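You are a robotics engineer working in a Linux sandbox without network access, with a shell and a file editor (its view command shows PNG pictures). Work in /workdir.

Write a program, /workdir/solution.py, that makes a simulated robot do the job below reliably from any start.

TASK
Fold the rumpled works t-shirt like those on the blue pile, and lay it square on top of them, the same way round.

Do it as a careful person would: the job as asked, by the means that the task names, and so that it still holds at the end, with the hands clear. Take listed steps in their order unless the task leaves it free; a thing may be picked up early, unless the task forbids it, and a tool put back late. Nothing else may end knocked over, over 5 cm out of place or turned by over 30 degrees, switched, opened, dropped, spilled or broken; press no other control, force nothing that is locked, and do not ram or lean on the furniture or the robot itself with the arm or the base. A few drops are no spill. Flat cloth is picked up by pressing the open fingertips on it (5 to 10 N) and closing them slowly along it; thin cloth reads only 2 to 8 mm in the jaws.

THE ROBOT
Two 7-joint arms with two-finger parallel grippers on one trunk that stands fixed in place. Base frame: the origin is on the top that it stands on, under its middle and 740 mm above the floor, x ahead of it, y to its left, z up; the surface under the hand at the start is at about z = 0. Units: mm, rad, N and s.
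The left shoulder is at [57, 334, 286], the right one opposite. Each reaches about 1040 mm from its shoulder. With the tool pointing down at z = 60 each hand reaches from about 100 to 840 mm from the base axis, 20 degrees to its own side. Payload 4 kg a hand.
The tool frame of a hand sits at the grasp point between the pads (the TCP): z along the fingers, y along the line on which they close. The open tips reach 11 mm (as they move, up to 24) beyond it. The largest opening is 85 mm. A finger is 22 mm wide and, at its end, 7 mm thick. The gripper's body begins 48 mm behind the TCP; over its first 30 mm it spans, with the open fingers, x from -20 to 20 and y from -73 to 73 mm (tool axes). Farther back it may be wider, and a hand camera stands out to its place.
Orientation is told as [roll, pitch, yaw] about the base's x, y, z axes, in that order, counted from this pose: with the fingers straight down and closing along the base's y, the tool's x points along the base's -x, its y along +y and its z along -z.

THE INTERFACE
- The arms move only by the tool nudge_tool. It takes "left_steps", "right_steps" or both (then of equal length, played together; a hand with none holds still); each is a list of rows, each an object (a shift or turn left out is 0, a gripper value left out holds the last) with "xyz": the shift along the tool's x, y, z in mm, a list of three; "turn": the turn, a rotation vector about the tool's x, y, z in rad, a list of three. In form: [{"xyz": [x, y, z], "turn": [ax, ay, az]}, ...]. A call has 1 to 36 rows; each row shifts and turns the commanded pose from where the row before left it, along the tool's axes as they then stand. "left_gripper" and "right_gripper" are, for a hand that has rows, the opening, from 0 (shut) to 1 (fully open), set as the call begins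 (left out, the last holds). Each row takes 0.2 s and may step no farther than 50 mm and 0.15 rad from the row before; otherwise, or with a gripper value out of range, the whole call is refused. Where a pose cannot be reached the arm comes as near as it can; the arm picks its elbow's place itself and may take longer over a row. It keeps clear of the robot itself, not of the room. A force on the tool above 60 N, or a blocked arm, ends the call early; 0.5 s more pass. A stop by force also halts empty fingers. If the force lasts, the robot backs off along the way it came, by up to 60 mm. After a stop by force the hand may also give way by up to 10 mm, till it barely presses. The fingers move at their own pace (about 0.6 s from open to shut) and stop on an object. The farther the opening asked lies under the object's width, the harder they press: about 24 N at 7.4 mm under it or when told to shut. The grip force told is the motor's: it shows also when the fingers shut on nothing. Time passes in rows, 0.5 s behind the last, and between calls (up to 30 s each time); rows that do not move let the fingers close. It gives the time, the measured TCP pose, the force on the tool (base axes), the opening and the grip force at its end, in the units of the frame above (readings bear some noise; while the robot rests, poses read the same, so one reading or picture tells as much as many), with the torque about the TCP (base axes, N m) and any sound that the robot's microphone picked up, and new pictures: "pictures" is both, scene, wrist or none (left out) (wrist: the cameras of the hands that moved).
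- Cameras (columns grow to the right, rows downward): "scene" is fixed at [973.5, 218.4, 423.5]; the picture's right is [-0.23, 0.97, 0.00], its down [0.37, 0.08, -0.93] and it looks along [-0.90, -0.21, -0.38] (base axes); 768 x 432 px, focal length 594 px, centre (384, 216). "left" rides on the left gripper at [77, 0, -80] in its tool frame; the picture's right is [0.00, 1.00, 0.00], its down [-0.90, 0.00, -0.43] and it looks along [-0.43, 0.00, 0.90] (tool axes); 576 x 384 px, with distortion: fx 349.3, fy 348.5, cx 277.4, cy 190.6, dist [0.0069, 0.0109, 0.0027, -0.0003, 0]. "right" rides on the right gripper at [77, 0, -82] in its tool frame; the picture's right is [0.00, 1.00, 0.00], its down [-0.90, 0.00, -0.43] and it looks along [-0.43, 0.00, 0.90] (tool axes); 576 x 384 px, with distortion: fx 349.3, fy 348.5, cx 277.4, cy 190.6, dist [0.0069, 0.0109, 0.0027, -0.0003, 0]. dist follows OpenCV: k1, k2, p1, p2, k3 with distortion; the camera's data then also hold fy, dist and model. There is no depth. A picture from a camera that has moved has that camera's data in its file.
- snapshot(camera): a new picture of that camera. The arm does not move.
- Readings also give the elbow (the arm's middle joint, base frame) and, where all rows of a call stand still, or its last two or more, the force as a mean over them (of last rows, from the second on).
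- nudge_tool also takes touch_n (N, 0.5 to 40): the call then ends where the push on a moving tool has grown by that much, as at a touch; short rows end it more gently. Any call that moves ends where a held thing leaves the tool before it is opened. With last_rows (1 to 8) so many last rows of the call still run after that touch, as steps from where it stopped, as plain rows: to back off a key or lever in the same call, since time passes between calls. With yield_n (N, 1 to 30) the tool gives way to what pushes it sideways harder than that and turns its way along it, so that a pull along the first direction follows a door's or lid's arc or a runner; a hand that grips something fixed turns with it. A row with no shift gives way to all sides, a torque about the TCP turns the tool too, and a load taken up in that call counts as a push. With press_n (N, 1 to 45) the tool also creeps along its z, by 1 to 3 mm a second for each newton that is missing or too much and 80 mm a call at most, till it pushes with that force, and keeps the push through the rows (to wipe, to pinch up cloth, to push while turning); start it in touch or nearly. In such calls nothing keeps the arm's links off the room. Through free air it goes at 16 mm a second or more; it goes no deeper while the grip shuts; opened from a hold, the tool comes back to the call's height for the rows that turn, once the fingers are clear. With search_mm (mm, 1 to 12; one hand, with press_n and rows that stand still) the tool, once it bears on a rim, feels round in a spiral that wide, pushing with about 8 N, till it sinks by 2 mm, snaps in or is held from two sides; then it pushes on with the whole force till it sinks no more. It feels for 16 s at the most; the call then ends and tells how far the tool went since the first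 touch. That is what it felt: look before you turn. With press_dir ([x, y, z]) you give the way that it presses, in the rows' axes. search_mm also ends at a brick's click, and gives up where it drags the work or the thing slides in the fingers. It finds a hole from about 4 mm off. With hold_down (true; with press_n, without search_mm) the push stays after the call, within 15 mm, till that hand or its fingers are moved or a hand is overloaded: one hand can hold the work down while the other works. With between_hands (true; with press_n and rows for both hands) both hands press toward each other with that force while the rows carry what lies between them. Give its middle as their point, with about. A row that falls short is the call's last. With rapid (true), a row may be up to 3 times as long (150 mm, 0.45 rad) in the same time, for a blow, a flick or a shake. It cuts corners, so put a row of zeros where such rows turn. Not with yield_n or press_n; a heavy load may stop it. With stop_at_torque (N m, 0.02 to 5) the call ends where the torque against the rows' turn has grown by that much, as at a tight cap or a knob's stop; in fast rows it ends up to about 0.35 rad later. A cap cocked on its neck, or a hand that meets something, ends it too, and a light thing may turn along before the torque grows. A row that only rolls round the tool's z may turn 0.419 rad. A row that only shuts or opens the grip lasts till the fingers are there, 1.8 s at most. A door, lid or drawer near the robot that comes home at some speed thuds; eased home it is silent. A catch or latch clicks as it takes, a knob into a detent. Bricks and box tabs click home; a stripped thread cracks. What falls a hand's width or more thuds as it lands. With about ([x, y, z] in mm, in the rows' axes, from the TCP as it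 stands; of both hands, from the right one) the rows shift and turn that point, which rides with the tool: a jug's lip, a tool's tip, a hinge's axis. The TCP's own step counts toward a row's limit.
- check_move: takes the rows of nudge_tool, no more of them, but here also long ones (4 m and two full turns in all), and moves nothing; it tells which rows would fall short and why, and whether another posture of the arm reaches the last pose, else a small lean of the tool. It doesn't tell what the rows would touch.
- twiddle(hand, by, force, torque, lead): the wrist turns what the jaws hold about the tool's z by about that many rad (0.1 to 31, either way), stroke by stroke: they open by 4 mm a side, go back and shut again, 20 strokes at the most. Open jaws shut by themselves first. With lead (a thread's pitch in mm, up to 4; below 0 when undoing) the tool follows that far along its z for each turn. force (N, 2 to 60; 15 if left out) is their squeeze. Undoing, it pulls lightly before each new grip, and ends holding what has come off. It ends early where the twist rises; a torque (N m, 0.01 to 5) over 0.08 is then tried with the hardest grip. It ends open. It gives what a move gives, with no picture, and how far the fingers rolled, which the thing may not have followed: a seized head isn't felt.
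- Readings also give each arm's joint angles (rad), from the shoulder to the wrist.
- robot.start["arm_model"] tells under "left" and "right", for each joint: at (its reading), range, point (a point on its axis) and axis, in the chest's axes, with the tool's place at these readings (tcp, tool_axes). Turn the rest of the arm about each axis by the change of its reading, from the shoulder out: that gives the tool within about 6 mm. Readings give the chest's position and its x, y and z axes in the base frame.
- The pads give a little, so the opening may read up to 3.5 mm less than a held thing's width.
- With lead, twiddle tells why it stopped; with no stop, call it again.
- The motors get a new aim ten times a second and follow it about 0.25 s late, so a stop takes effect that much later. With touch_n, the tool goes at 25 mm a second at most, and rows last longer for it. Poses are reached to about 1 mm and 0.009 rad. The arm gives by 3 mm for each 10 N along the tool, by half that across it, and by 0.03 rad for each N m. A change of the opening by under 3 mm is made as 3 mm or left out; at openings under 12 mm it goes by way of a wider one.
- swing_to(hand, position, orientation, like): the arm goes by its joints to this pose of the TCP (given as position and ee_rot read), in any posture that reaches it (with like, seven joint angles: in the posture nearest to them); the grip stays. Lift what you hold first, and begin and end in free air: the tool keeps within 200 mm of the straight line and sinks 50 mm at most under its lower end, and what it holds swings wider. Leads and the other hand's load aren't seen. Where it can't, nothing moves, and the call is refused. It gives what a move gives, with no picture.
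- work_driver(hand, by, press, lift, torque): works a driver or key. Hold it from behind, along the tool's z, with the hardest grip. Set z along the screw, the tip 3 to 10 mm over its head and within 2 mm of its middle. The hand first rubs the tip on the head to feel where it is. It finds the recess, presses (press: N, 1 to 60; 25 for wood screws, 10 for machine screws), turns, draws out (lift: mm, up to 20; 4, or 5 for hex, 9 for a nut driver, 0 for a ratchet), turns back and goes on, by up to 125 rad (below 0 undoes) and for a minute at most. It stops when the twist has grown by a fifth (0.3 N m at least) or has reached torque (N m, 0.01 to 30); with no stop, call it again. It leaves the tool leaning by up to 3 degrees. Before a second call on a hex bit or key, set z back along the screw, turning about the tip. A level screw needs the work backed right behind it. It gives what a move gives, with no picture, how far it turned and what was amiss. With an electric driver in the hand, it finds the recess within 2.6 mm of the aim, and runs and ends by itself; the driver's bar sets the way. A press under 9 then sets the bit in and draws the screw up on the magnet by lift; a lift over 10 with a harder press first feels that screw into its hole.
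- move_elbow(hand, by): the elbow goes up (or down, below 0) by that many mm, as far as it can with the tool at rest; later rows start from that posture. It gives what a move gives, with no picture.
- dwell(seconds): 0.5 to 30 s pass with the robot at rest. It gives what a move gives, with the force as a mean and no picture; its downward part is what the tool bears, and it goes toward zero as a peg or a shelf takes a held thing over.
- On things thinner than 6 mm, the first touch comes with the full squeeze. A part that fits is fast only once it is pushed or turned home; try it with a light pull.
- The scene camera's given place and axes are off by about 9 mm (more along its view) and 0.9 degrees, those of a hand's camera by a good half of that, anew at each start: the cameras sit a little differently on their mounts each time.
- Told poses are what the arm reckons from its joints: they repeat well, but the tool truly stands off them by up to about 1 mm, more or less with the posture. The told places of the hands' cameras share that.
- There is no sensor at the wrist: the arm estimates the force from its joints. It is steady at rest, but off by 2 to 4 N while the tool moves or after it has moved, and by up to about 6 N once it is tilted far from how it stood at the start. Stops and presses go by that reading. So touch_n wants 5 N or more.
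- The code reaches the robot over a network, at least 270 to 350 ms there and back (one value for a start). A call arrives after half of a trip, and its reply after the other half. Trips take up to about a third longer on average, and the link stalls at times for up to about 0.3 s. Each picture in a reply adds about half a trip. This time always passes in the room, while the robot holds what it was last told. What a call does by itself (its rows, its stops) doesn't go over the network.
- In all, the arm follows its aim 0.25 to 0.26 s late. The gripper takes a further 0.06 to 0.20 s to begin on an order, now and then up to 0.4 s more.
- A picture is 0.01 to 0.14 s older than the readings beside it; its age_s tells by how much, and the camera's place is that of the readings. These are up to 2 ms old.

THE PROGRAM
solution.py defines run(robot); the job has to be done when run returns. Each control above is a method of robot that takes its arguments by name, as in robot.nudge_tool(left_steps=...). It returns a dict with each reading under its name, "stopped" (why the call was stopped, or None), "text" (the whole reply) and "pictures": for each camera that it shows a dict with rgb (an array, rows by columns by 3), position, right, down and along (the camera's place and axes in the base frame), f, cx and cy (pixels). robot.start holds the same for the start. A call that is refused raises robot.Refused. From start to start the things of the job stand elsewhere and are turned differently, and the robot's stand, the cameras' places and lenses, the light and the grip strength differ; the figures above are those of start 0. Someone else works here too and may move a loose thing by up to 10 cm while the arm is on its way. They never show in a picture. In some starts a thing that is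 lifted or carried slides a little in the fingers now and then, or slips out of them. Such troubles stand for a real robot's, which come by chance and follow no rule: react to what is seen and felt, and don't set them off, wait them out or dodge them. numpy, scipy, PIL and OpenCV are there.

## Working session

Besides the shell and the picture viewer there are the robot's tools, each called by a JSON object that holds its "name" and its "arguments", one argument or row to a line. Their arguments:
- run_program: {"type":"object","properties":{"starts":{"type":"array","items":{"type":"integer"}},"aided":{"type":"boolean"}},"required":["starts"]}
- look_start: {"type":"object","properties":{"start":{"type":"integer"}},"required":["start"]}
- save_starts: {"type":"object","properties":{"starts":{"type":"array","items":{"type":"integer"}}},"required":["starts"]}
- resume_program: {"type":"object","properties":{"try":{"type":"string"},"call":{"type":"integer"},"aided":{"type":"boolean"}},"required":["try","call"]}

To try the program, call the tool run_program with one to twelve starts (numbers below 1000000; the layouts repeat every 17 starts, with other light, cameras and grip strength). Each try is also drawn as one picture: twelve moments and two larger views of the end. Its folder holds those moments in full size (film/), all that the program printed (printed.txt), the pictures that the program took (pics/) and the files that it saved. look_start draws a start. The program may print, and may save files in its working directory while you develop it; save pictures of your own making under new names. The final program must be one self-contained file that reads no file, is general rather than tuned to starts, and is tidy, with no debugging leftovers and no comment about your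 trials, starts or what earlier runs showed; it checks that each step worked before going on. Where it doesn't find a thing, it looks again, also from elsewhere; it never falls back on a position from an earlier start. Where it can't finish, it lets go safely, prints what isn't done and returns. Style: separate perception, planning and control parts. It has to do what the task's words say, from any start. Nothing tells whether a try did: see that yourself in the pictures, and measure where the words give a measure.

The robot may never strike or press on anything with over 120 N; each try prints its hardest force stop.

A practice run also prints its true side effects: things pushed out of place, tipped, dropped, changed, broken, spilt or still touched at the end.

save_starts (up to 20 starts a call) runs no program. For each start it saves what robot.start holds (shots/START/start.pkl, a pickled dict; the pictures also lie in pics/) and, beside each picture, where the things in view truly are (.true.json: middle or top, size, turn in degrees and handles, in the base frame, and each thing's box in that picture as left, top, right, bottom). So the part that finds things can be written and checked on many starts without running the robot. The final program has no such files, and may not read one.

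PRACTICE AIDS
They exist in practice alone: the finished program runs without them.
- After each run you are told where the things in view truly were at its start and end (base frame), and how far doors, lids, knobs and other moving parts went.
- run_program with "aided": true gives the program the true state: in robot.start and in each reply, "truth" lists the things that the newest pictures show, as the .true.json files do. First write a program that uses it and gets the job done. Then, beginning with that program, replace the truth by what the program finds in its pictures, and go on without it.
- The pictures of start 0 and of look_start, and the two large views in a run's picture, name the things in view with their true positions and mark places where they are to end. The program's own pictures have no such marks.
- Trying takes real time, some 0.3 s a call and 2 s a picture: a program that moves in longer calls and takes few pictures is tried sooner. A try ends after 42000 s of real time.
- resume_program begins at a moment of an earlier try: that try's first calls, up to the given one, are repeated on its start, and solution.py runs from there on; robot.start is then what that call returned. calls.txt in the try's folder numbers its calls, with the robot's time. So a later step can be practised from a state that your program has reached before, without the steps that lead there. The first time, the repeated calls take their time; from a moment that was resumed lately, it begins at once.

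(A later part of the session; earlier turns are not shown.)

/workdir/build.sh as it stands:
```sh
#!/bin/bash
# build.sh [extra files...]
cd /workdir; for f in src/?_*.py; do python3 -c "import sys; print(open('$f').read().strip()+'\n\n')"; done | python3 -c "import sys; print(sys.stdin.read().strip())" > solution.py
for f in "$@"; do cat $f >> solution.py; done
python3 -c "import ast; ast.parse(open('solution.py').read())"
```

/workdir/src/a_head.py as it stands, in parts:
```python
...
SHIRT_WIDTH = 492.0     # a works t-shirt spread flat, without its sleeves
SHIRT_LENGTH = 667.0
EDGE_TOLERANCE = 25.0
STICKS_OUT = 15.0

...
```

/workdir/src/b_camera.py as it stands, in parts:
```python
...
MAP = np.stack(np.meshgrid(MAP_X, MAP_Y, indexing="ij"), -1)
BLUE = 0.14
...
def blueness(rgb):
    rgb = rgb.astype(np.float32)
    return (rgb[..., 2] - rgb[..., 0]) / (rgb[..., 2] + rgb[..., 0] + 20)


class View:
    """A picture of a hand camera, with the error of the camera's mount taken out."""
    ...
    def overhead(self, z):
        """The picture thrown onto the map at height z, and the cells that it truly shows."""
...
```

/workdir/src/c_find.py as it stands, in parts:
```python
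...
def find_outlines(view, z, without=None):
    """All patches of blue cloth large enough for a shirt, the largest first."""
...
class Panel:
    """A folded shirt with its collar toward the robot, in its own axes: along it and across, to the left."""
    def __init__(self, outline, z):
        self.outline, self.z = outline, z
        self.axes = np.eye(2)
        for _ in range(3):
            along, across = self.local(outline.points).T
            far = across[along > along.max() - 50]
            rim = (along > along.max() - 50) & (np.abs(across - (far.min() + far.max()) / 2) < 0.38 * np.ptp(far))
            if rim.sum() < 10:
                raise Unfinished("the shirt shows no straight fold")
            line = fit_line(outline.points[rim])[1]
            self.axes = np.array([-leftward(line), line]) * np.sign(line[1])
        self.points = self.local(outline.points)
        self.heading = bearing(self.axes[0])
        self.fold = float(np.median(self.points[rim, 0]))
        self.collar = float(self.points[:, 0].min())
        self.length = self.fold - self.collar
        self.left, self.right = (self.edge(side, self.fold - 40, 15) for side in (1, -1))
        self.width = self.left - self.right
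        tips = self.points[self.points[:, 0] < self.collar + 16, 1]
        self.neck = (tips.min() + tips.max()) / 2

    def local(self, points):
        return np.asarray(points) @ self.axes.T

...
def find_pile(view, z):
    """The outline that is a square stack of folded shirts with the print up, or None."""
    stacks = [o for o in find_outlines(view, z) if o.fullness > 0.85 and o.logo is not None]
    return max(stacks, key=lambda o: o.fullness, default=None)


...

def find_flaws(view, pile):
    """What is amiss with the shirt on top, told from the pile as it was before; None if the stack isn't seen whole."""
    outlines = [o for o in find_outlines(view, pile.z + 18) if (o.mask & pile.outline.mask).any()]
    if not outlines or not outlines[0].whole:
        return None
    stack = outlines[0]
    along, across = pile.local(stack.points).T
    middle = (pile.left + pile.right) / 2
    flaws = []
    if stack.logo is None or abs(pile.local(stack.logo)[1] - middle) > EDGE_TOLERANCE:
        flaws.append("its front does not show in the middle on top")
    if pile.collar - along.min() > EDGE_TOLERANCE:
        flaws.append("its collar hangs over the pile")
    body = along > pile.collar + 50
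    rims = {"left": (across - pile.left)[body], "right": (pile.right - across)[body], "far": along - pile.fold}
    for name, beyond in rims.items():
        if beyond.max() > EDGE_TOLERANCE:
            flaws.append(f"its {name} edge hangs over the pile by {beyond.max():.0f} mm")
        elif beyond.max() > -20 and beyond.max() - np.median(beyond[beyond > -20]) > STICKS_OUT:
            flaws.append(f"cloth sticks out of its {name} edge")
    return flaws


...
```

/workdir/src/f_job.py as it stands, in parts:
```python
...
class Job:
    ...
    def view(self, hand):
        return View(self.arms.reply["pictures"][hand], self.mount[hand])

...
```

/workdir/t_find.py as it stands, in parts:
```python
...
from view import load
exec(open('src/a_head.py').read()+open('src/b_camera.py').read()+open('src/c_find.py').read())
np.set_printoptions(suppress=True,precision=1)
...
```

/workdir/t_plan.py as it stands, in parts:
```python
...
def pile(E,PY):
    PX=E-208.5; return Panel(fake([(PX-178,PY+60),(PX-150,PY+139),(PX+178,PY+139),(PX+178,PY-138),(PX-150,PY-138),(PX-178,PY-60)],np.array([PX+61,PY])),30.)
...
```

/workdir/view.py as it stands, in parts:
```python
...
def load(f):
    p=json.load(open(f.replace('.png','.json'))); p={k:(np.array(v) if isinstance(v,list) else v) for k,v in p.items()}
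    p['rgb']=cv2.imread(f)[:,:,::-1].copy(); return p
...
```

View /workdir/tmp/m.png

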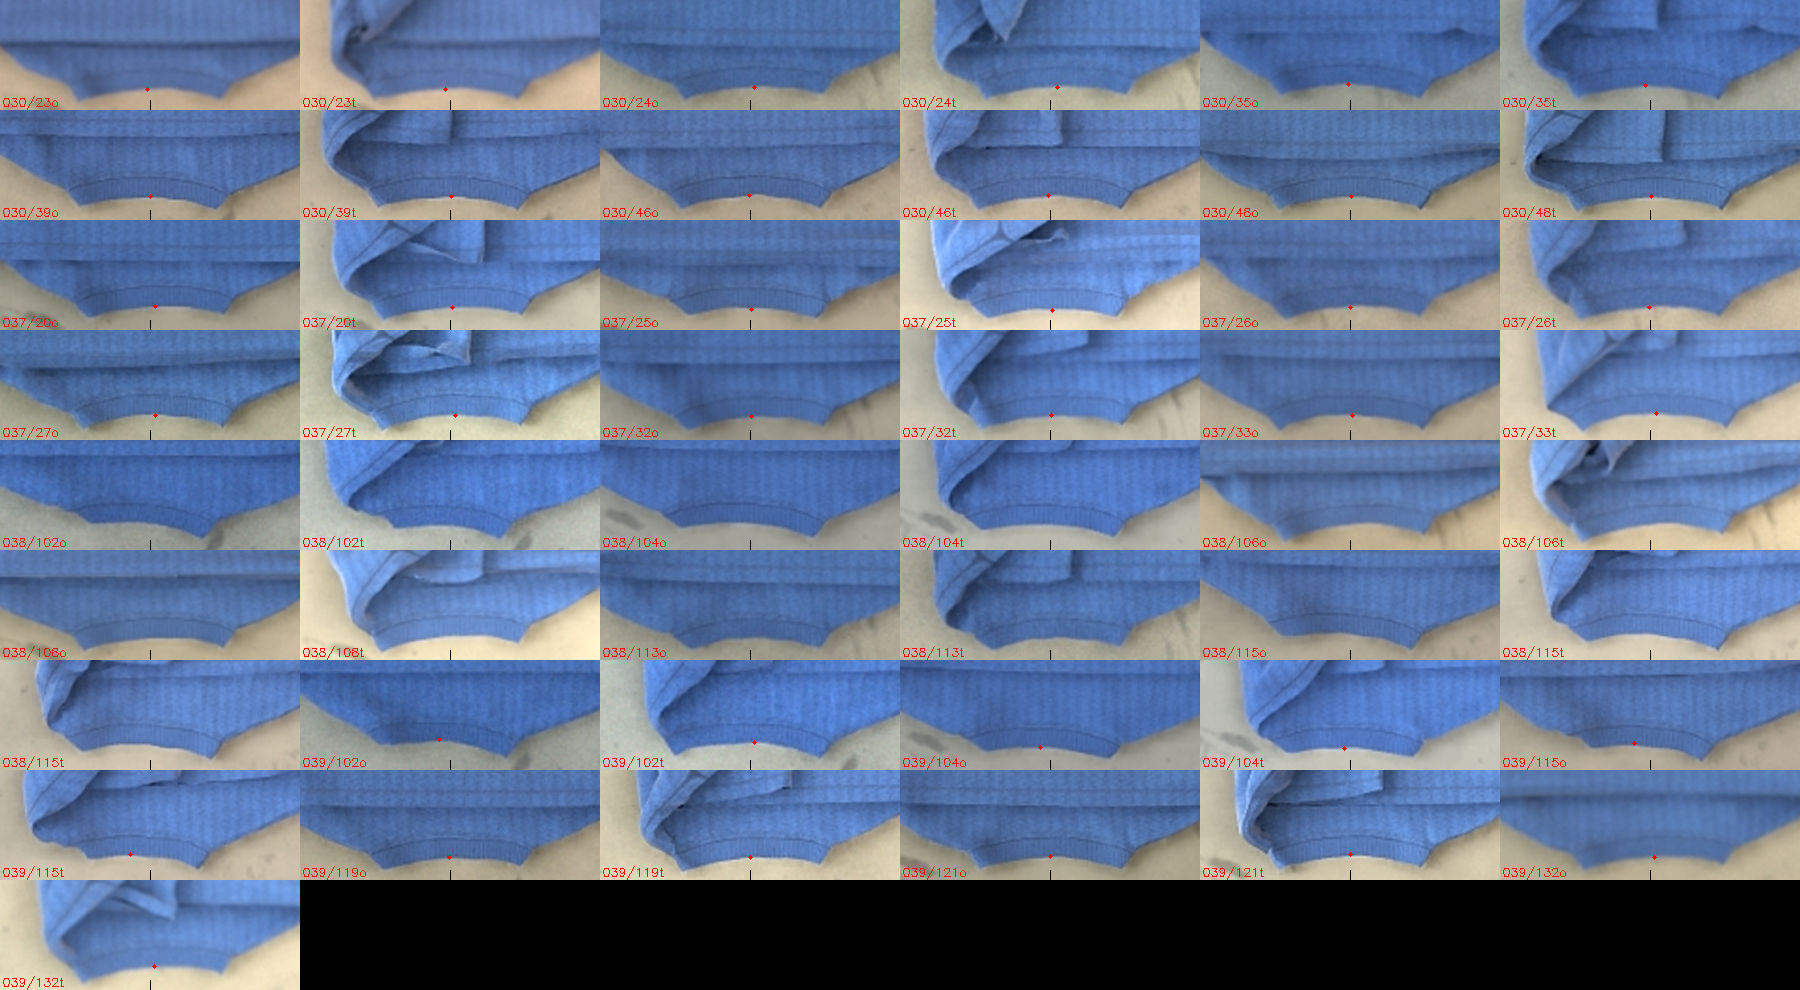

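```bash
cd /workdir && python3 - <<'E'
import pickle,numpy as np
R=pickle.load(open('tmp/sheets.pkl','rb'))
def tip(P,side,k=0.25,band=3):
    s=P[:,0]-side*k*P[:,1]; m=s<s.min()+band
    return P[m].mean(0)
E=[]
for n,kind,P,A,t,im,pp in R:
    c=P[:,0].min(); T=P[P[:,0]<c+16,1]; old=(T.min()+T.max())/2
    l,r=tip(P,1),tip(P,-1); pl,pr=tip(pp,1),tip(pp,-1)
    tn=(A@np.array(t[:2]))[1] if t else np.nan
    print(n,kind,'span %.0f pile span %.0f dl %.0f'%(l[1]-r[1],pl[1]-pr[1],l[0]-r[0]),'old %+.0f mean %+.0f fromright %+.0f  new-old %+.0f'%(tn-old,tn-(l[1]+r[1])/2,tn-r[1],r[1]+72-old))
    if t: E.append((tn-old,tn-r[1]))
E=np.array(E); print(E.mean(0),E.std(0),E.min(0),E.max(0))
E
```

```text
030_start23 open span 135 pile span 141 dl -1 old +2 mean +1 fromright +69  new-old +5
030_start23 turned span 133 pile span 141 dl 4 old +4 mean +1 fromright +68  new-old +8
030_start24 open span 133 pile span 140 dl -5 old -5 mean -3 fromright +64  new-old +3
030_start24 turned span 135 pile span 140 dl -5 old -7 mean -2 fromright +65  new-old -0
030_start35 open span 135 pile span 140 dl 4 old +2 mean +2 fromright +69  new-old +5
030_start35 turned span 137 pile span 140 dl 0 old +4 mean +1 fromright +70  new-old +6
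030_start39 open span 131 pile span 141 dl 3 old -0 mean -2 fromright +63  new-old +9
030_start39 turned span 134 pile span 141 dl 4 old -1 mean -2 fromright +65  new-old +6
030_start46 open span 135 pile span 142 dl -0 old +0 mean +0 fromright +68  new-old +4
030_start46 turned span 139 pile span 142 dl -0 old +1 mean +1 fromright +71  new-old +2
030_start48 open span 140 pile span 141 dl 1 old -2 mean -2 fromright +68  new-old +2
030_start48 turned span 141 pile span 141 dl 0 old -2 mean -3 fromright +68  new-old +2
037_start20 open span 133 pile span 140 dl -3 old -5 mean -0 fromright +66  new-old +1
037_start20 turned span 135 pile span 140 dl -4 old -3 mean -1 fromright +67  new-old +2
037_start25 open span 126 pile span 141 dl 3 old -1 mean +1 fromright +64  new-old +7
037_start25 turned span 125 pile span 141 dl 1 old -3 mean -1 fromright +62  new-old +7
037_start26 open span 133 pile span 142 dl -2 old -1 mean +0 fromright +67  new-old +4
037_start26 turned span 137 pile span 142 dl -3 old +0 mean +0 fromright +69  new-old +3
037_start27 open span 138 pile span 142 dl -3 old -6 mean -3 fromright +66  new-old +0
037_start27 turned span 135 pile span 142 dl -1 old -6 mean -5 fromright +63  new-old +3
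037_start32 open span 132 pile span 141 dl -1 old -2 mean +3 fromright +69  new-old +1
037_start32 turned span 136 pile span 141 dl -3 old -2 mean -1 fromright +67  new-old +3
037_start33 open span 141 pile span 142 dl -1 old -3 mean -3 fromright +68  new-old +1
037_start33 turned span 142 pile span 142 dl -2 old -7 mean -3 fromright +68  new-old -3
038_start102 open span 108 pile span 143 dl 12 old +nan mean +nan fromright +nan  new-old +21
038_start102 turned span 100 pile span 143 dl 10 old +nan mean +nan fromright +nan  new-old +25
038_start104 open span 130 pile span 142 dl 10 old +nan mean +nan fromright +nan  new-old +9
038_start104 turned span 132 pile span 142 dl 8 old +nan mean +nan fromright +nan  new-old +8
038_start106 open span 136 pile span 142 dl -4 old +nan mean +nan fromright +nan  new-old +1
038_start106 turned span 135 pile span 142 dl -5 old +nan mean +nan fromright +nan  new-old +3
038_start108 open span 136 pile span 143 dl -3 old +nan mean +nan fromright +nan  new-old +0
038_start108 turned span 130 pile span 143 dl -5 old +nan mean +nan fromright +nan  new-old +8
038_start113 open span 125 pile span 142 dl -0 old +nan mean +nan fromright +nan  new-old +6
038_start113 turned span 125 pile span 142 dl -2 old +nan mean +nan fromright +nan  new-old +5
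038_start115 open span 123 pile span 141 dl 10 old +nan mean +nan fromright +nan  new-old +13
038_start115 turned span 128 pile span 141 dl 6 old +nan mean +nan fromright +nan  new-old +6
038_start115 turned span 127 pile span 141 dl 7 old +nan mean +nan fromright +nan  new-old +12
039_start102 open span 121 pile span 141 dl 12 old +10 mean +4 fromright +65  new-old +17
039_start102 turned span 144 pile span 141 dl 3 old -4 mean -7 fromright +65  new-old +3
039_start104 open span 119 pile span 141 dl 6 old +10 mean +6 fromright +65  new-old +17
039_start104 turned span 120 pile span 141 dl 5 old +5 mean +5 fromright +65  new-old +12
039_start115 open span 105 pile span 141 dl 10 old +16 mean +13 fromright +65  new-old +23
039_start115 turned span 103 pile span 141 dl 9 old +19 mean +14 fromright +66  new-old +25
039_start119 open span 134 pile span 143 dl -2 old +0 mean +2 fromright +69  new-old +3
039_start119 turned span 131 pile span 143 dl -3 old -1 mean +1 fromright +67  new-old +4
039_start121 open span 136 pile span 140 dl 1 old -1 mean -1 fromright +67  new-old +4
039_start121 turned span 139 pile span 140 dl 1 old -1 mean -1 fromright +69  new-old +2
039_start132 open span 135 pile span 143 dl -5 old -5 mean -2 fromright +66  new-old +1
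039_start132 turned span 134 pile span 143 dl -4 old -5 mean -2 fromright +65  new-old +2
[ 0.06806936 66.56642403] [5.8077968  2.08891803] [-7.05603029 61.96765926] [19.06810594 70.95972131]
```

```bash
cd /workdir && cat runs/039_start104/printed.txt | head -30; python3 - <<'E'
import glob,json
f=sorted(glob.glob('/workdir/shots/2/pics/*scene.true.json') or glob.glob('/workdir/shots/2/*/*.true.json'))[0]
t=json.load(open(f)); t=t.get('things',t) if isinstance(t,dict) else t
for u in t:
    if 'shirt' in u['name'] or 'pile' in u['name']: print(u)
E
grep -h -o 'size \[[^]]*\]' runs/03[0-9]*/log.txt | sort | uniq -c | sort -rn | head; ls /workdir; cat notes* 2>/dev/null | head -80
```

```text
Done: the shirt lies folded on the pile.
{'name': 'works t-shirt', 'centre': [434.0, -26.0, 12.0], 'corners': [[593.0, -261.0, 4.0], [574.0, 192.0, 1.0], [199.0, 25.0, 4.0], [437.0, -319.0, 2.0]], 'top_z': 49.0, 'own_corners': [[326.0, 166.0, 2.0], [437.0, -319.0, 2.0], [486.0, -29.0, 34.0], [579.0, 8.0, 28.0]], 'lies_open': 0.37, 'neck': [227.0, 16.0, 2.0], 'box': [193, 291, 611, 432]}
{'name': 'folded works t-shirt', 'centre': [476.0, 424.0, 29.0], 'size': [286.0, 372.0, 20.0], 'yaw': 91.0, 'tilt': 0, 'foot_top_z': [20.0, 39.0], 'box': [228, 245, 427, 291]}
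{'name': 'folded works t-shirt', 'centre': [459.0, 419.0, 9.0], 'size': [286.0, 372.0, 20.0], 'yaw': 89.0, 'tilt': 0, 'foot_top_z': [-4.0, 22.0], 'box': [227, 274, 425, 303]}
__pycache__
air.py
build.sh
dev.py
dry.py
dry2.py
ev.py
exp8.py
exp9.py
fin.py
flips.sh
kin.py
lib.py
mont.py
nth.sh
pics
replay.py
res.py
runs
shots
show.py
show.sh
sim2d.py
solution.py
src
src_037
start0
sum.sh
t2.py
t3.py
t4.py
t5.py
t6.py
t7.py
t_arm.py
t_cal.py
t_col.py
t_find.py
t_hem.py
t_neck.py
t_plan.py
t_tips.py
tmp
var.py
view.py
x1.py
x2.py
x3.py
x4.py
```

```bash
cd /workdir && python3 - <<'E'
import cv2,numpy as np,glob,view
ims=[]
for d in sorted(glob.glob('runs/039_*')):
    p=view.load(sorted(glob.glob(d+'/pics/*_right.png'))[-1]); s=cv2.resize(p['rgb'][::-1,::-1][90:270,110:470],(600,300),interpolation=cv2.INTER_CUBIC)
    f=cv2.imread(sorted(glob.glob(d+'/film/*.png'))[-1])[:,:,::-1]
    ims.append(np.clip(s*1.2,0,255).astype(np.uint8))
print(f.shape)
cv2.imwrite('tmp/m.png',np.vstack([np.hstack(ims[:3]),np.hstack(ims[3:])])[:,:,::-1])
E
```

```text
(400, 640, 3)
```

View /workdir/tmp/m.png

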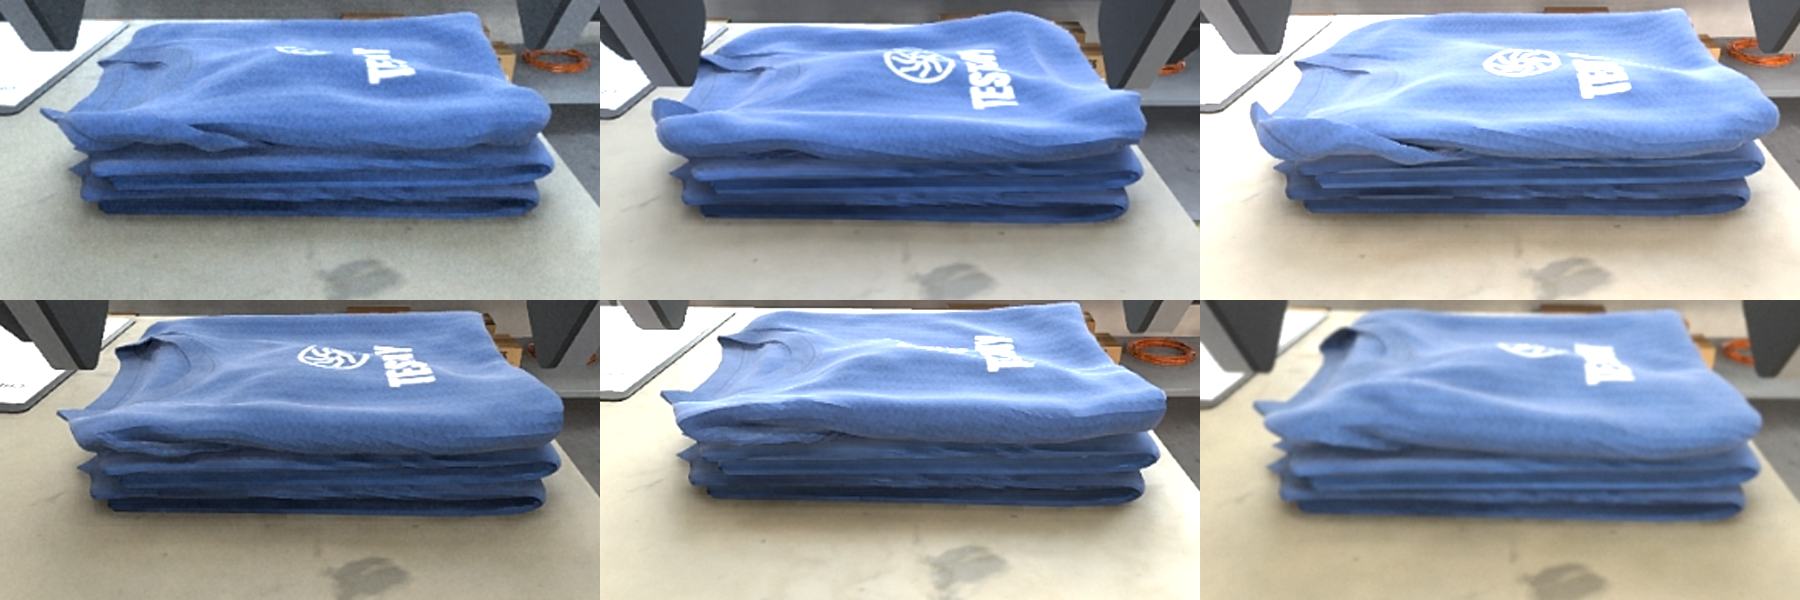

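View /workdir/runs/039_start115/film.png

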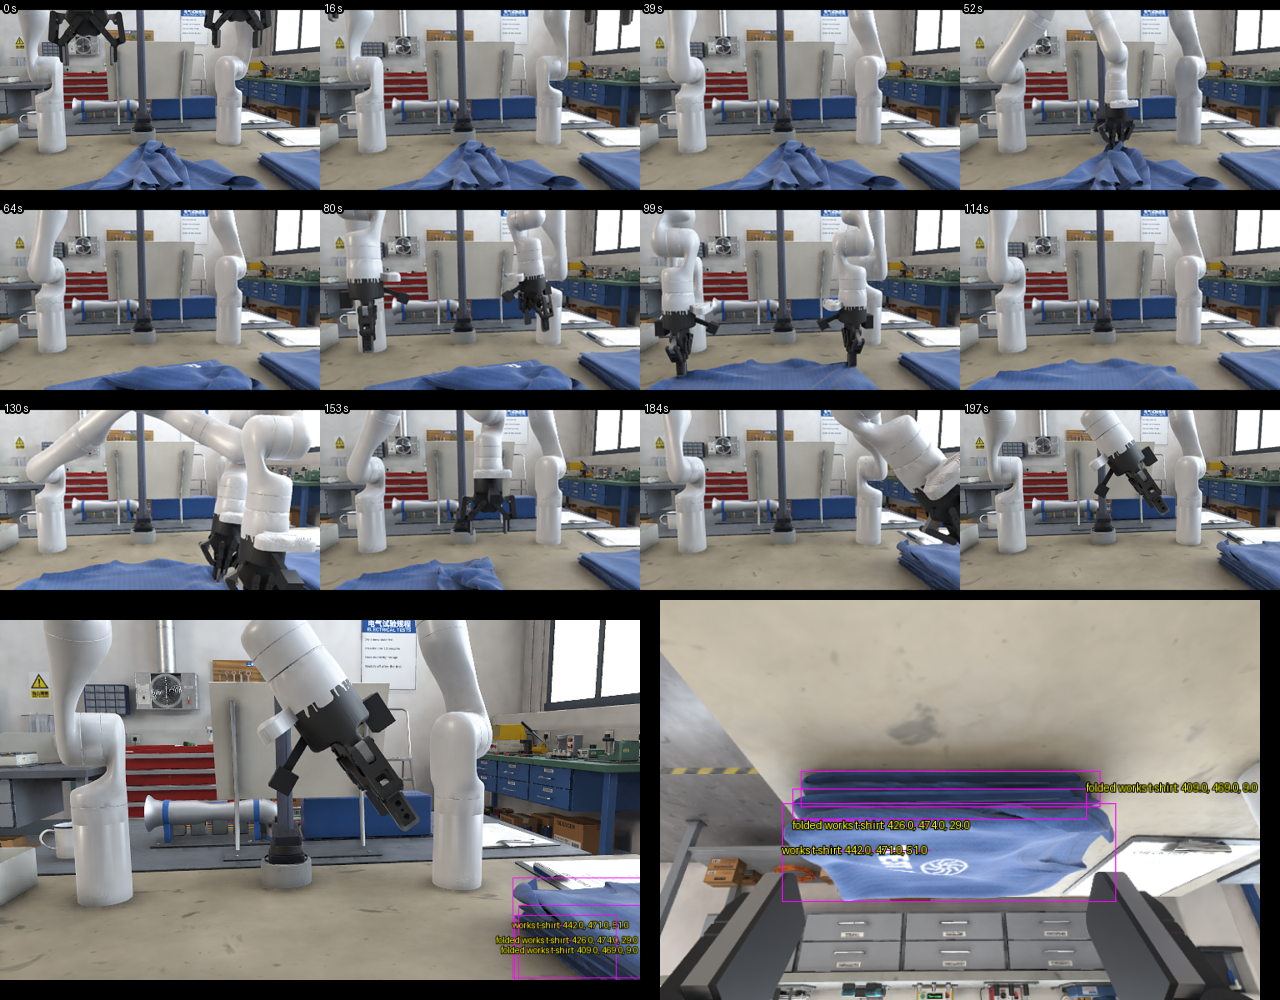

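```bash
cd /workdir && python3 - <<'E'
s=open('src/c_find.py').read()
s=s.replace('''        tips = self.points[self.points[:, 0] < self.collar + 16, 1]
        self.neck = (tips.min() + tips.max()) / 2
''','''        slant = self.points @ (1, 0.25)     # least at the collar's right tip; the left one may lie rolled under
        self.neck = float(self.points[slant < slant.min() + 3, 1].mean()) + COLLAR_WIDTH / 2
''')
open('src/c_find.py','w').write(s)
s=open('src/a_head.py').read()
s=s.replace('''SHIRT_LENGTH = 667.0
''','''SHIRT_LENGTH = 667.0
COLLAR_WIDTH = 134.0
''')
open('src/a_head.py','w').write(s)
E
./build.sh; cat t_col.py; python3 t_col.py 030 037 038 039
```

```text
import ev,sys,glob,pickle,cv2,numpy as np,view
S=ev.S
def patch(V,z,pile,mid,al=(-30,130),lat=140):
    rgb=V.overhead(z)[0]; A,C=np.meshgrid(np.arange(al[0],al[1],2.),np.arange(-lat,lat+1,2.),indexing='ij')
    X=np.stack([A+pile.collar,C+mid],-1)@pile.axes; c=((X-S.MAP[0,0])/2).astype(np.float32)
    return cv2.remap(rgb,c[...,1],c[...,0],cv2.INTER_LINEAR)
ims=[]
for d in sum([sorted(glob.glob('runs/%s*'%a)) for a in sys.argv[1:]],[]):
    M=pickle.load(open('tmp/cal_%s.pkl'%d[5:],'rb'))['left']
    L=[p for p in map(view.load,sorted(glob.glob(d+'/pics/*_left.png'))) if p['position'][2]>600]
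    V0=S.View(L[2],M); pile=S.Panel(S.find_pile(V0,30.),30.); mid=(pile.left+pile.right)/2
    a=patch(V0,30.,pile,mid); b=patch(S.View(L[-1],M),48.,pile,mid)
    n=lambda im:np.clip((im[...,2]/np.median(im[60:,40:100,2])-0.45)*330,0,255).astype(np.uint8)
    im=cv2.resize(np.vstack([n(a)[::-1,::-1],n(b)[::-1,::-1]]),None,fx=2,fy=2); cv2.putText(im,d[5:],(2,12),0,0.4,255,1); ims.append(im)
while len(ims)%6: ims.append(ims[0]*0)
cv2.imwrite('tmp/m.png',np.vstack([np.hstack(ims[i:i+6]) for i in range(0,len(ims),6)]))
```

View /workdir/tmp/m.png

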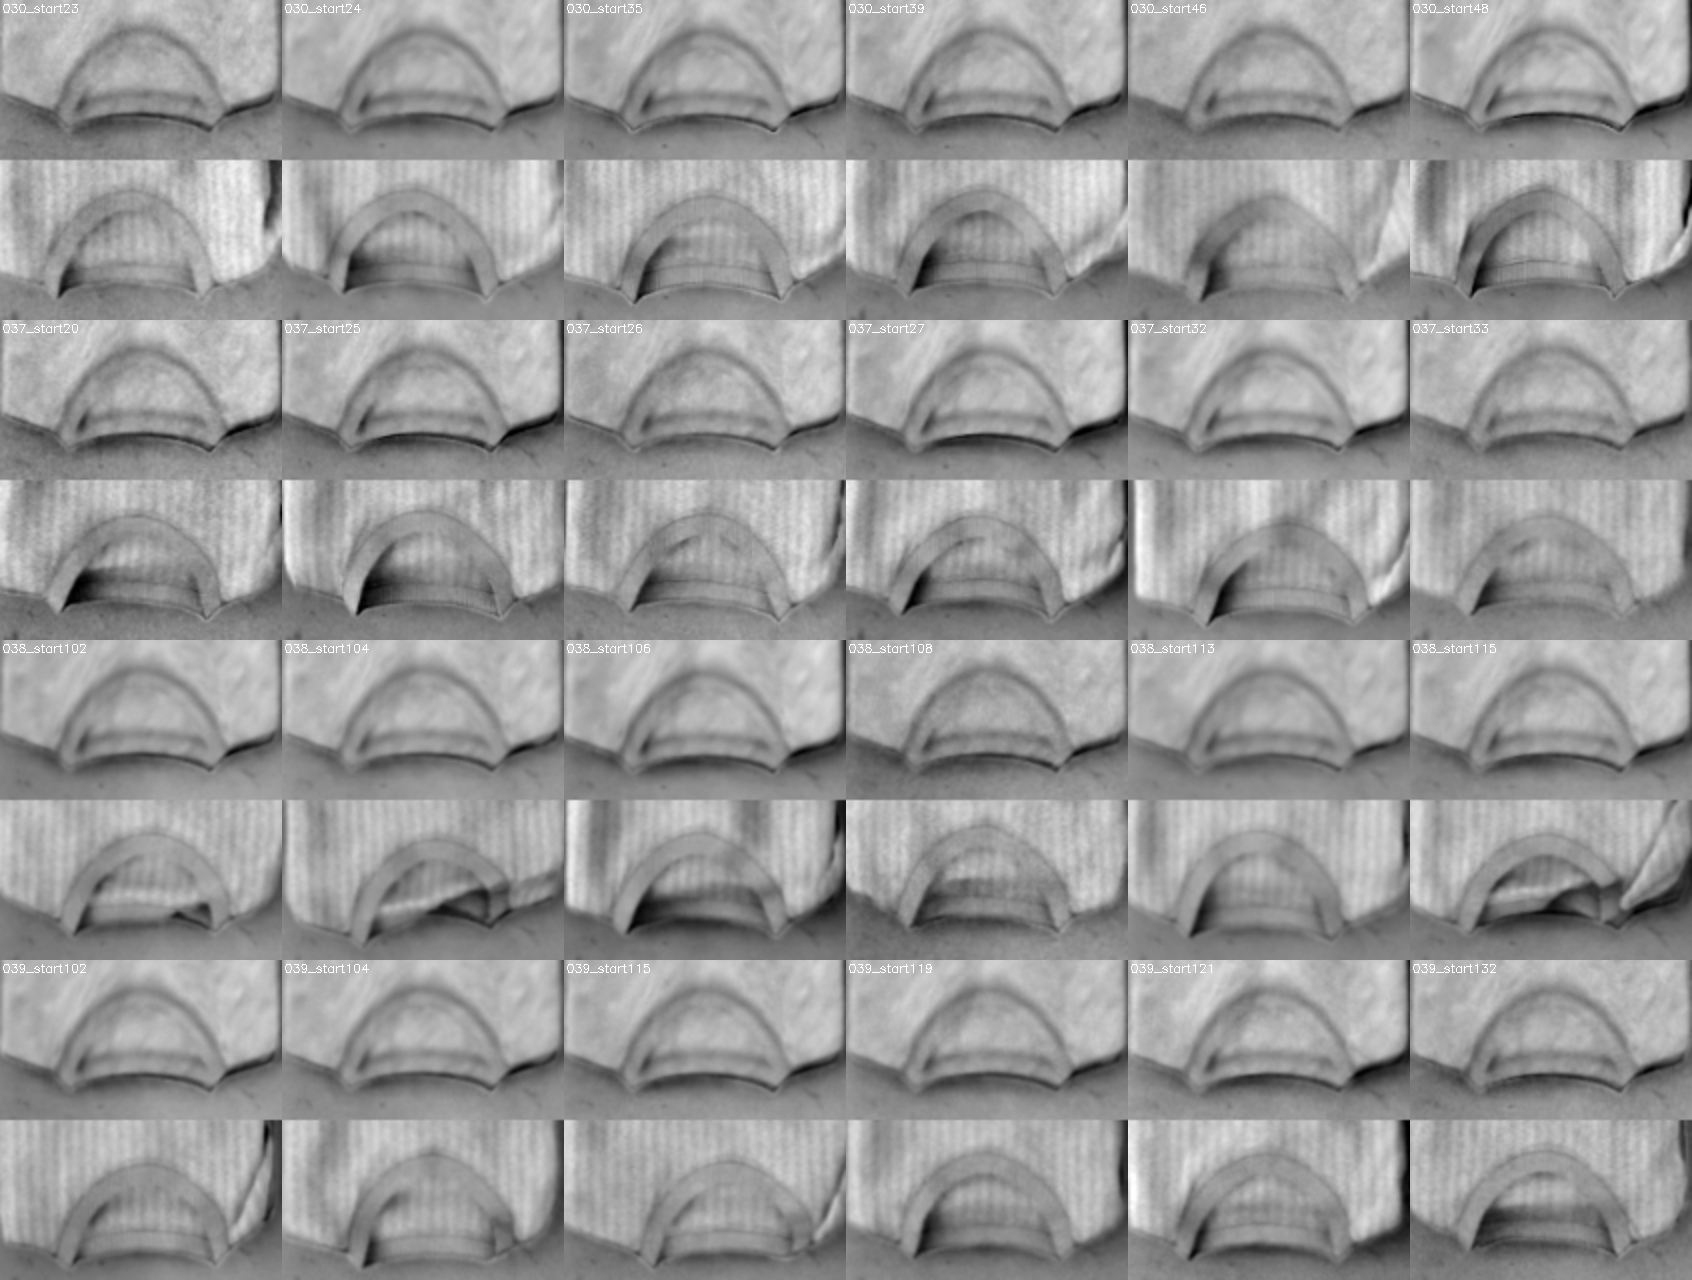

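```bash
cd /workdir && cat > t_col2.py <<'E'
import ev,sys,glob,pickle,cv2,numpy as np,view
S=ev.S
for d in sum([sorted(glob.glob('runs/%s*'%a)) for a in sys.argv[1:]],[]):
    M=pickle.load(open('tmp/cal_%s.pkl'%d[5:],'rb'))['left']
    L=[p for p in map(view.load,sorted(glob.glob(d+'/pics/*_left.png'))) if p['position'][2]>600]
    V0=S.View(L[2],M); pile=S.Panel(S.find_pile(V0,30.),30.)
    V=S.View(L[-1],M); st=S.find_outlines(V,48.)[0]; rgb=V.overhead(48.)[0]
    blue=cv2.GaussianBlur(rgb[...,2].astype(np.float32),(0,0),1); blue/=np.median(blue[st.mask])
    loc=pile.local(S.MAP); a=loc[...,0]-pile.collar; c=loc[...,1]-pile.local(st.logo)[1]
    reg=(a>12)&(a<50)&(c>-55)&(c<0)&(S.blueness(rgb)>S.BLUE)
    drop=np.roll(blue,-6,0)-blue
    print(d[5:],'dark %.2f drop %.2f'%(blue[reg].min(),drop[reg].max()))
E
python3 t_col2.py 030 037 038 039
```

```text
030_start23 dark 0.85 drop 0.11
030_start24 dark 0.68 drop 0.15
030_start35 dark 0.86 drop 0.08
030_start39 dark 0.80 drop 0.14
030_start46 dark 0.87 drop 0.09
030_start48 dark 0.82 drop 0.18
037_start20 dark 0.69 drop 0.13
037_start25 dark 0.76 drop 0.09
037_start26 dark 0.82 drop 0.09
037_start27 dark 0.72 drop 0.15
037_start32 dark 0.87 drop 0.08
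037_start33 dark 0.84 drop 0.08
038_start102 dark 0.57 drop 0.41
038_start104 dark 0.53 drop 0.43
038_start106 dark 0.70 drop 0.22
038_start108 dark 0.73 drop 0.14
038_start113 dark 0.73 drop 0.09
038_start115 dark 0.49 drop 0.41
039_start102 dark 0.86 drop 0.10
039_start104 dark 0.86 drop 0.10
039_start115 dark 0.83 drop 0.13
039_start119 dark 0.78 drop 0.09
039_start121 dark 0.78 drop 0.11
039_start132 dark 0.67 drop 0.14
```

```bash
cd /workdir && python3 - <<'E'
s=open('src/c_find.py').read()
s=s.replace('''def find_flaws(view, pile):
    """What is amiss with the shirt on top, told from the pile as it was before; None if the stack isn't seen whole."""
    outlines = [o for o in find_outlines(view, pile.z + 18) if (o.mask & pile.outline.mask).any()]
''','''def collar_is_tucked(rgb, stack, pile):
    """Whether the half of the neck that landed first shows a ridge with a dark hollow before it."""
    shade = cv2.GaussianBlur(rgb[..., 2].astype(np.float32), (0, 0), 1)
    along, across = np.moveaxis(pile.local(MAP) - (pile.collar, pile.local(stack.logo)[1]), -1, 0)
    neck = (along > 12) & (along < 50) & (across > -55) & (across < 0) & (blueness(rgb) > BLUE)
    return np.max((np.roll(shade, -6, 0) - shade)[neck], initial=0) > 0.31 * np.median(shade[stack.mask])


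def find_flaws(view, pile):
    """What is amiss with the shirt on top, told from the pile as it was before; None if the stack isn't seen whole."""
    z = pile.z + 18
    outlines = [o for o in find_outlines(view, z) if (o.mask & pile.outline.mask).any()]
''')
s=s.replace('''        flaws.append("its front does not show in the middle on top")
''','''        flaws.append("its front does not show in the middle on top")
    elif collar_is_tucked(view.overhead(z)[0], stack, pile):
        flaws.append("its collar is turned under")
''')
open('src/c_find.py','w').write(s)
E
./build.sh; python3 ev.py 030 037 038 039 | sed 's/|.*||/||/'; cat replay.py | head -60; python3 replay.py 2>&1 | tail -20
```

```text
030_start23 z36 || L+6(+9) R+10(+17) far-4(+0) collar+5 logo[-3 13] []
030_start24 z33 || L+5(+7) R+14(+23) far-5(-2) collar+5 logo[-1  4] []
030_start35 z30 || L+15(+16) R+18(+27) far-5(+0) collar+11 logo[-9  0] None
030_start39 z27 || L+5(+7) R+19(+27) far+0(+5) collar+3 logo[-4  7] None
030_start46 z30 || L+5(+7) R+4(+17) far-5(-1) collar+10 logo[-10  -2] None
030_start48 z30 || L+10(+12) R+0(+11) far-5(-2) collar+5 logo[-4 11] []
037_start20 z36 || L+3(+6) R-3(+5) far-4(-2) collar+5 logo[-5 -2] []
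037_start25 z39 || L+0(+1) R+2(+7) far-3(-1) collar+4 logo[-1 -8] []
037_start26 z30 || L-3(+0) R+0(+4) far-3(-1) collar+8 logo[ -2 -10] []
037_start27 z30 || L+2(+7) R-3(+3) far-5(-2) collar+7 logo[-6 -1] []
037_start32 z30 || L-5(-2) R+5(+12) far-8(-4) collar+13 logo[-13 -10] []
037_start33 z30 || L+0(+2) R+0(+3) far-2(+3) collar+6 logo[-8  3] []
038_start102 z30 || L+2(+6) R+6(+12) far+4(+11) collar+4 logo[ -5 -16] ['its collar is turned under']
038_start104 z30 || L-3(+0) R+0(+8) far-1(+9) collar+14 logo[-10  -3] ['its collar is turned under']
038_start106 z30 || L-2(+0) R-5(+1) far-2(+3) collar+4 logo[ 0 -5] []
038_start108 z30 || L+2(+5) R-6(+2) far+0(+10) collar+0 logo[ 5 -1] []
038_start113 z30 || L+7(+9) R+0(+4) far+0(+3) collar+7 logo[0 3] []
038_start115 z30 || L+1(+3) R+4(+9) far+0(+9) collar+3 logo[-5  1] ['its collar is turned under']
039_start102 z30 || L+2(+3) R-6(-3) far-3(+8) collar+16 logo[-15   1] []
039_start104 z30 || L+0(+2) R-5(-1) far+0(+7) collar+16 logo[-7 -4] []
039_start115 z30 || L+2(+5) R+2(+11) far+2(+8) collar+16 logo[-12 -23] []
039_start119 z30 || L+0(+1) R-4(+0) far-3(+3) collar+8 logo[-3 -2] []
039_start121 z33 || L+4(+6) R-5(+3) far-2(+2) collar+7 logo[-4  1] []
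039_start132 z33 || L+1(+4) R-4(+2) far-3(+7) collar+3 logo[0 0] []
# stand-in robot: exact moves, pictures replayed from an earlier try
import sys,glob,numpy as np,view,traceback
from scipy.spatial.transform import Rotation as R
import solution as S
class Refused(Exception): pass
class Fake:
    Refused=Refused
    def __init__(s,d,lose=None,force=None,order=None):
        s.P={h:[view.load(f) for f in sorted(glob.glob(d+'/pics/*_%s.png'%h))] for h in S.HANDS}
        s.P['right'][-1]=dict(s.P['right'][-3],rgb=np.full_like(s.P['right'][0]['rgb'],128)); s.P['left'][-1]=s.P['left'][-3]
        if order: order(s.P)
        s.p={h:np.array([450.,280*S.SIDE[h],290]) for h in S.HANDS}; s.R={h:S.FINGERS_DOWN for h in S.HANDS}; s.w=dict(left=85,right=85); s.n=0; s.lose=lose; s.force=force
        s.start=s.reply(S.HANDS)
    def reply(s,pics=(),stopped=None):
        r={'stopped':stopped,'text':'','pictures':{h:(s.P[h].pop(0) if len(s.P[h])>1 else s.P[h][0]) for h in pics}}
        for h in S.HANDS: r.update({h+'_position':s.p[h].copy(),h+'_ee_rot':(s.R[h]*S.FINGERS_DOWN.inv()).as_euler('xyz'),h+'_grip_width':s.w[h]})
        return r
    def note(s,rows):
        s.n+=1; who=[f.name for f in traceback.extract_stack() if f.name in vars(S.Job) or f.name in vars(S.Arms)]
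        if V and V[0]<=s.n<=V[1]: print(s.n,'.'.join(who[1:-1]),rows,*[(np.round(s.p[h]).astype(int).tolist(),round(s.w[h])) for h in S.HANDS])
    def swing_to(s,hand,position,orientation,like):
        s.p[hand]=np.array(position); s.R[hand]=R.from_euler('xyz',orientation)*S.FINGERS_DOWN; s.note(0); return s.reply()
    def nudge_tool(s,pictures=None,**k):
        hs=[h for h in S.HANDS if h+'_steps' in k]; assert len({len(k[h+'_steps']) for h in hs})==1; cut=s.n+1 in (s.lose,s.force)
        for h in hs:
            rows=k[h+'_steps']; assert 1<=len(rows)<=36
            for r in rows[:len(rows)//2 if cut else None]:
                assert np.linalg.norm(r['xyz'])<=50 and np.linalg.norm(r['turn'])<=0.15
                s.p[h]=s.p[h]+s.R[h].apply(r['xyz']); s.R[h]=s.R[h]*R.from_rotvec(r['turn'])
            if h+'_gripper' in k: s.w[h]=max(7,85*k[h+'_gripper'])
        if s.n+1==s.lose: s.w['right']=0
        s.note(len(rows)); return s.reply(hs if pictures else (),'force' if s.n==s.force else 'lost' if cut else None)
d='runs/037_start20'
V=(56,99); S.run(Fake(d))
print('--- loss in the hoist'); V=(31,38); S.run(Fake(d,lose=32))
print('--- force stop in the drape'); V=(58,99); S.run(Fake(d,force=59))
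63 inspect.travel.move.play 2 ([342, 373, 564], 85) ([292, -145, 564], 85)
Not done: the shirt is not neatly folded on the pile; the shirt lies on the pile, but its collar is turned under.
64 move.play 1 ([342, 373, 564], 85) ([292, -145, 564], 85)
--- loss in the hoist
31 fold_in_half.lay.carry.move.play 11 ([379, 155, 401], 7) ([379, -296, 401], 7)
32 fold_in_half.lay.carry.move.play 16 ([374, 156, 694], 7) ([375, -297, 695], 0)
33 fold_in_half.lay.carry.move.play 17 ([452, 119, 38], 7) ([377, -328, 38], 0)
34 fold_in_half.lay.release.play 7 ([452, 119, 128], 30) ([377, -328, 128], 30)
35 fold_in_half.seek.travel 0 ([342, 373, 564], 30) ([377, -328, 128], 30)
36 fold_in_half.seek.travel 0 ([342, 373, 564], 30) ([388, -108, 564], 30)
37 fold_in_half.seek.travel.move.play 2 ([342, 373, 564], 85) ([388, -108, 564], 85)
38 fold_in_half.take.travel 0 ([342, 373, 564], 85) ([284, 13, 190], 85)
Not done: the shirt is not neatly folded on the pile; the corners of the hem do not show.
--- force stop in the drape
58 lay_on_pile.lay.carry.move.play 9 ([612, 480, 320], 7) ([367, 458, 311], 7)
59 lay_on_pile.lay.carry.move.play 10 ([616, 381, 178], 7) ([368, 368, 171], 7)
Not done: the shirt is not neatly folded on the pile; an arm was held up while it laid the shirt down.
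60 carry.move.play 4 ([616, 381, 112], 7) ([368, 368, 105], 7)
61 release.play 7 ([616, 386, 205], 30) ([367, 373, 200], 30)
62 move.play 1 ([616, 386, 235], 85) ([367, 373, 230], 85)
```

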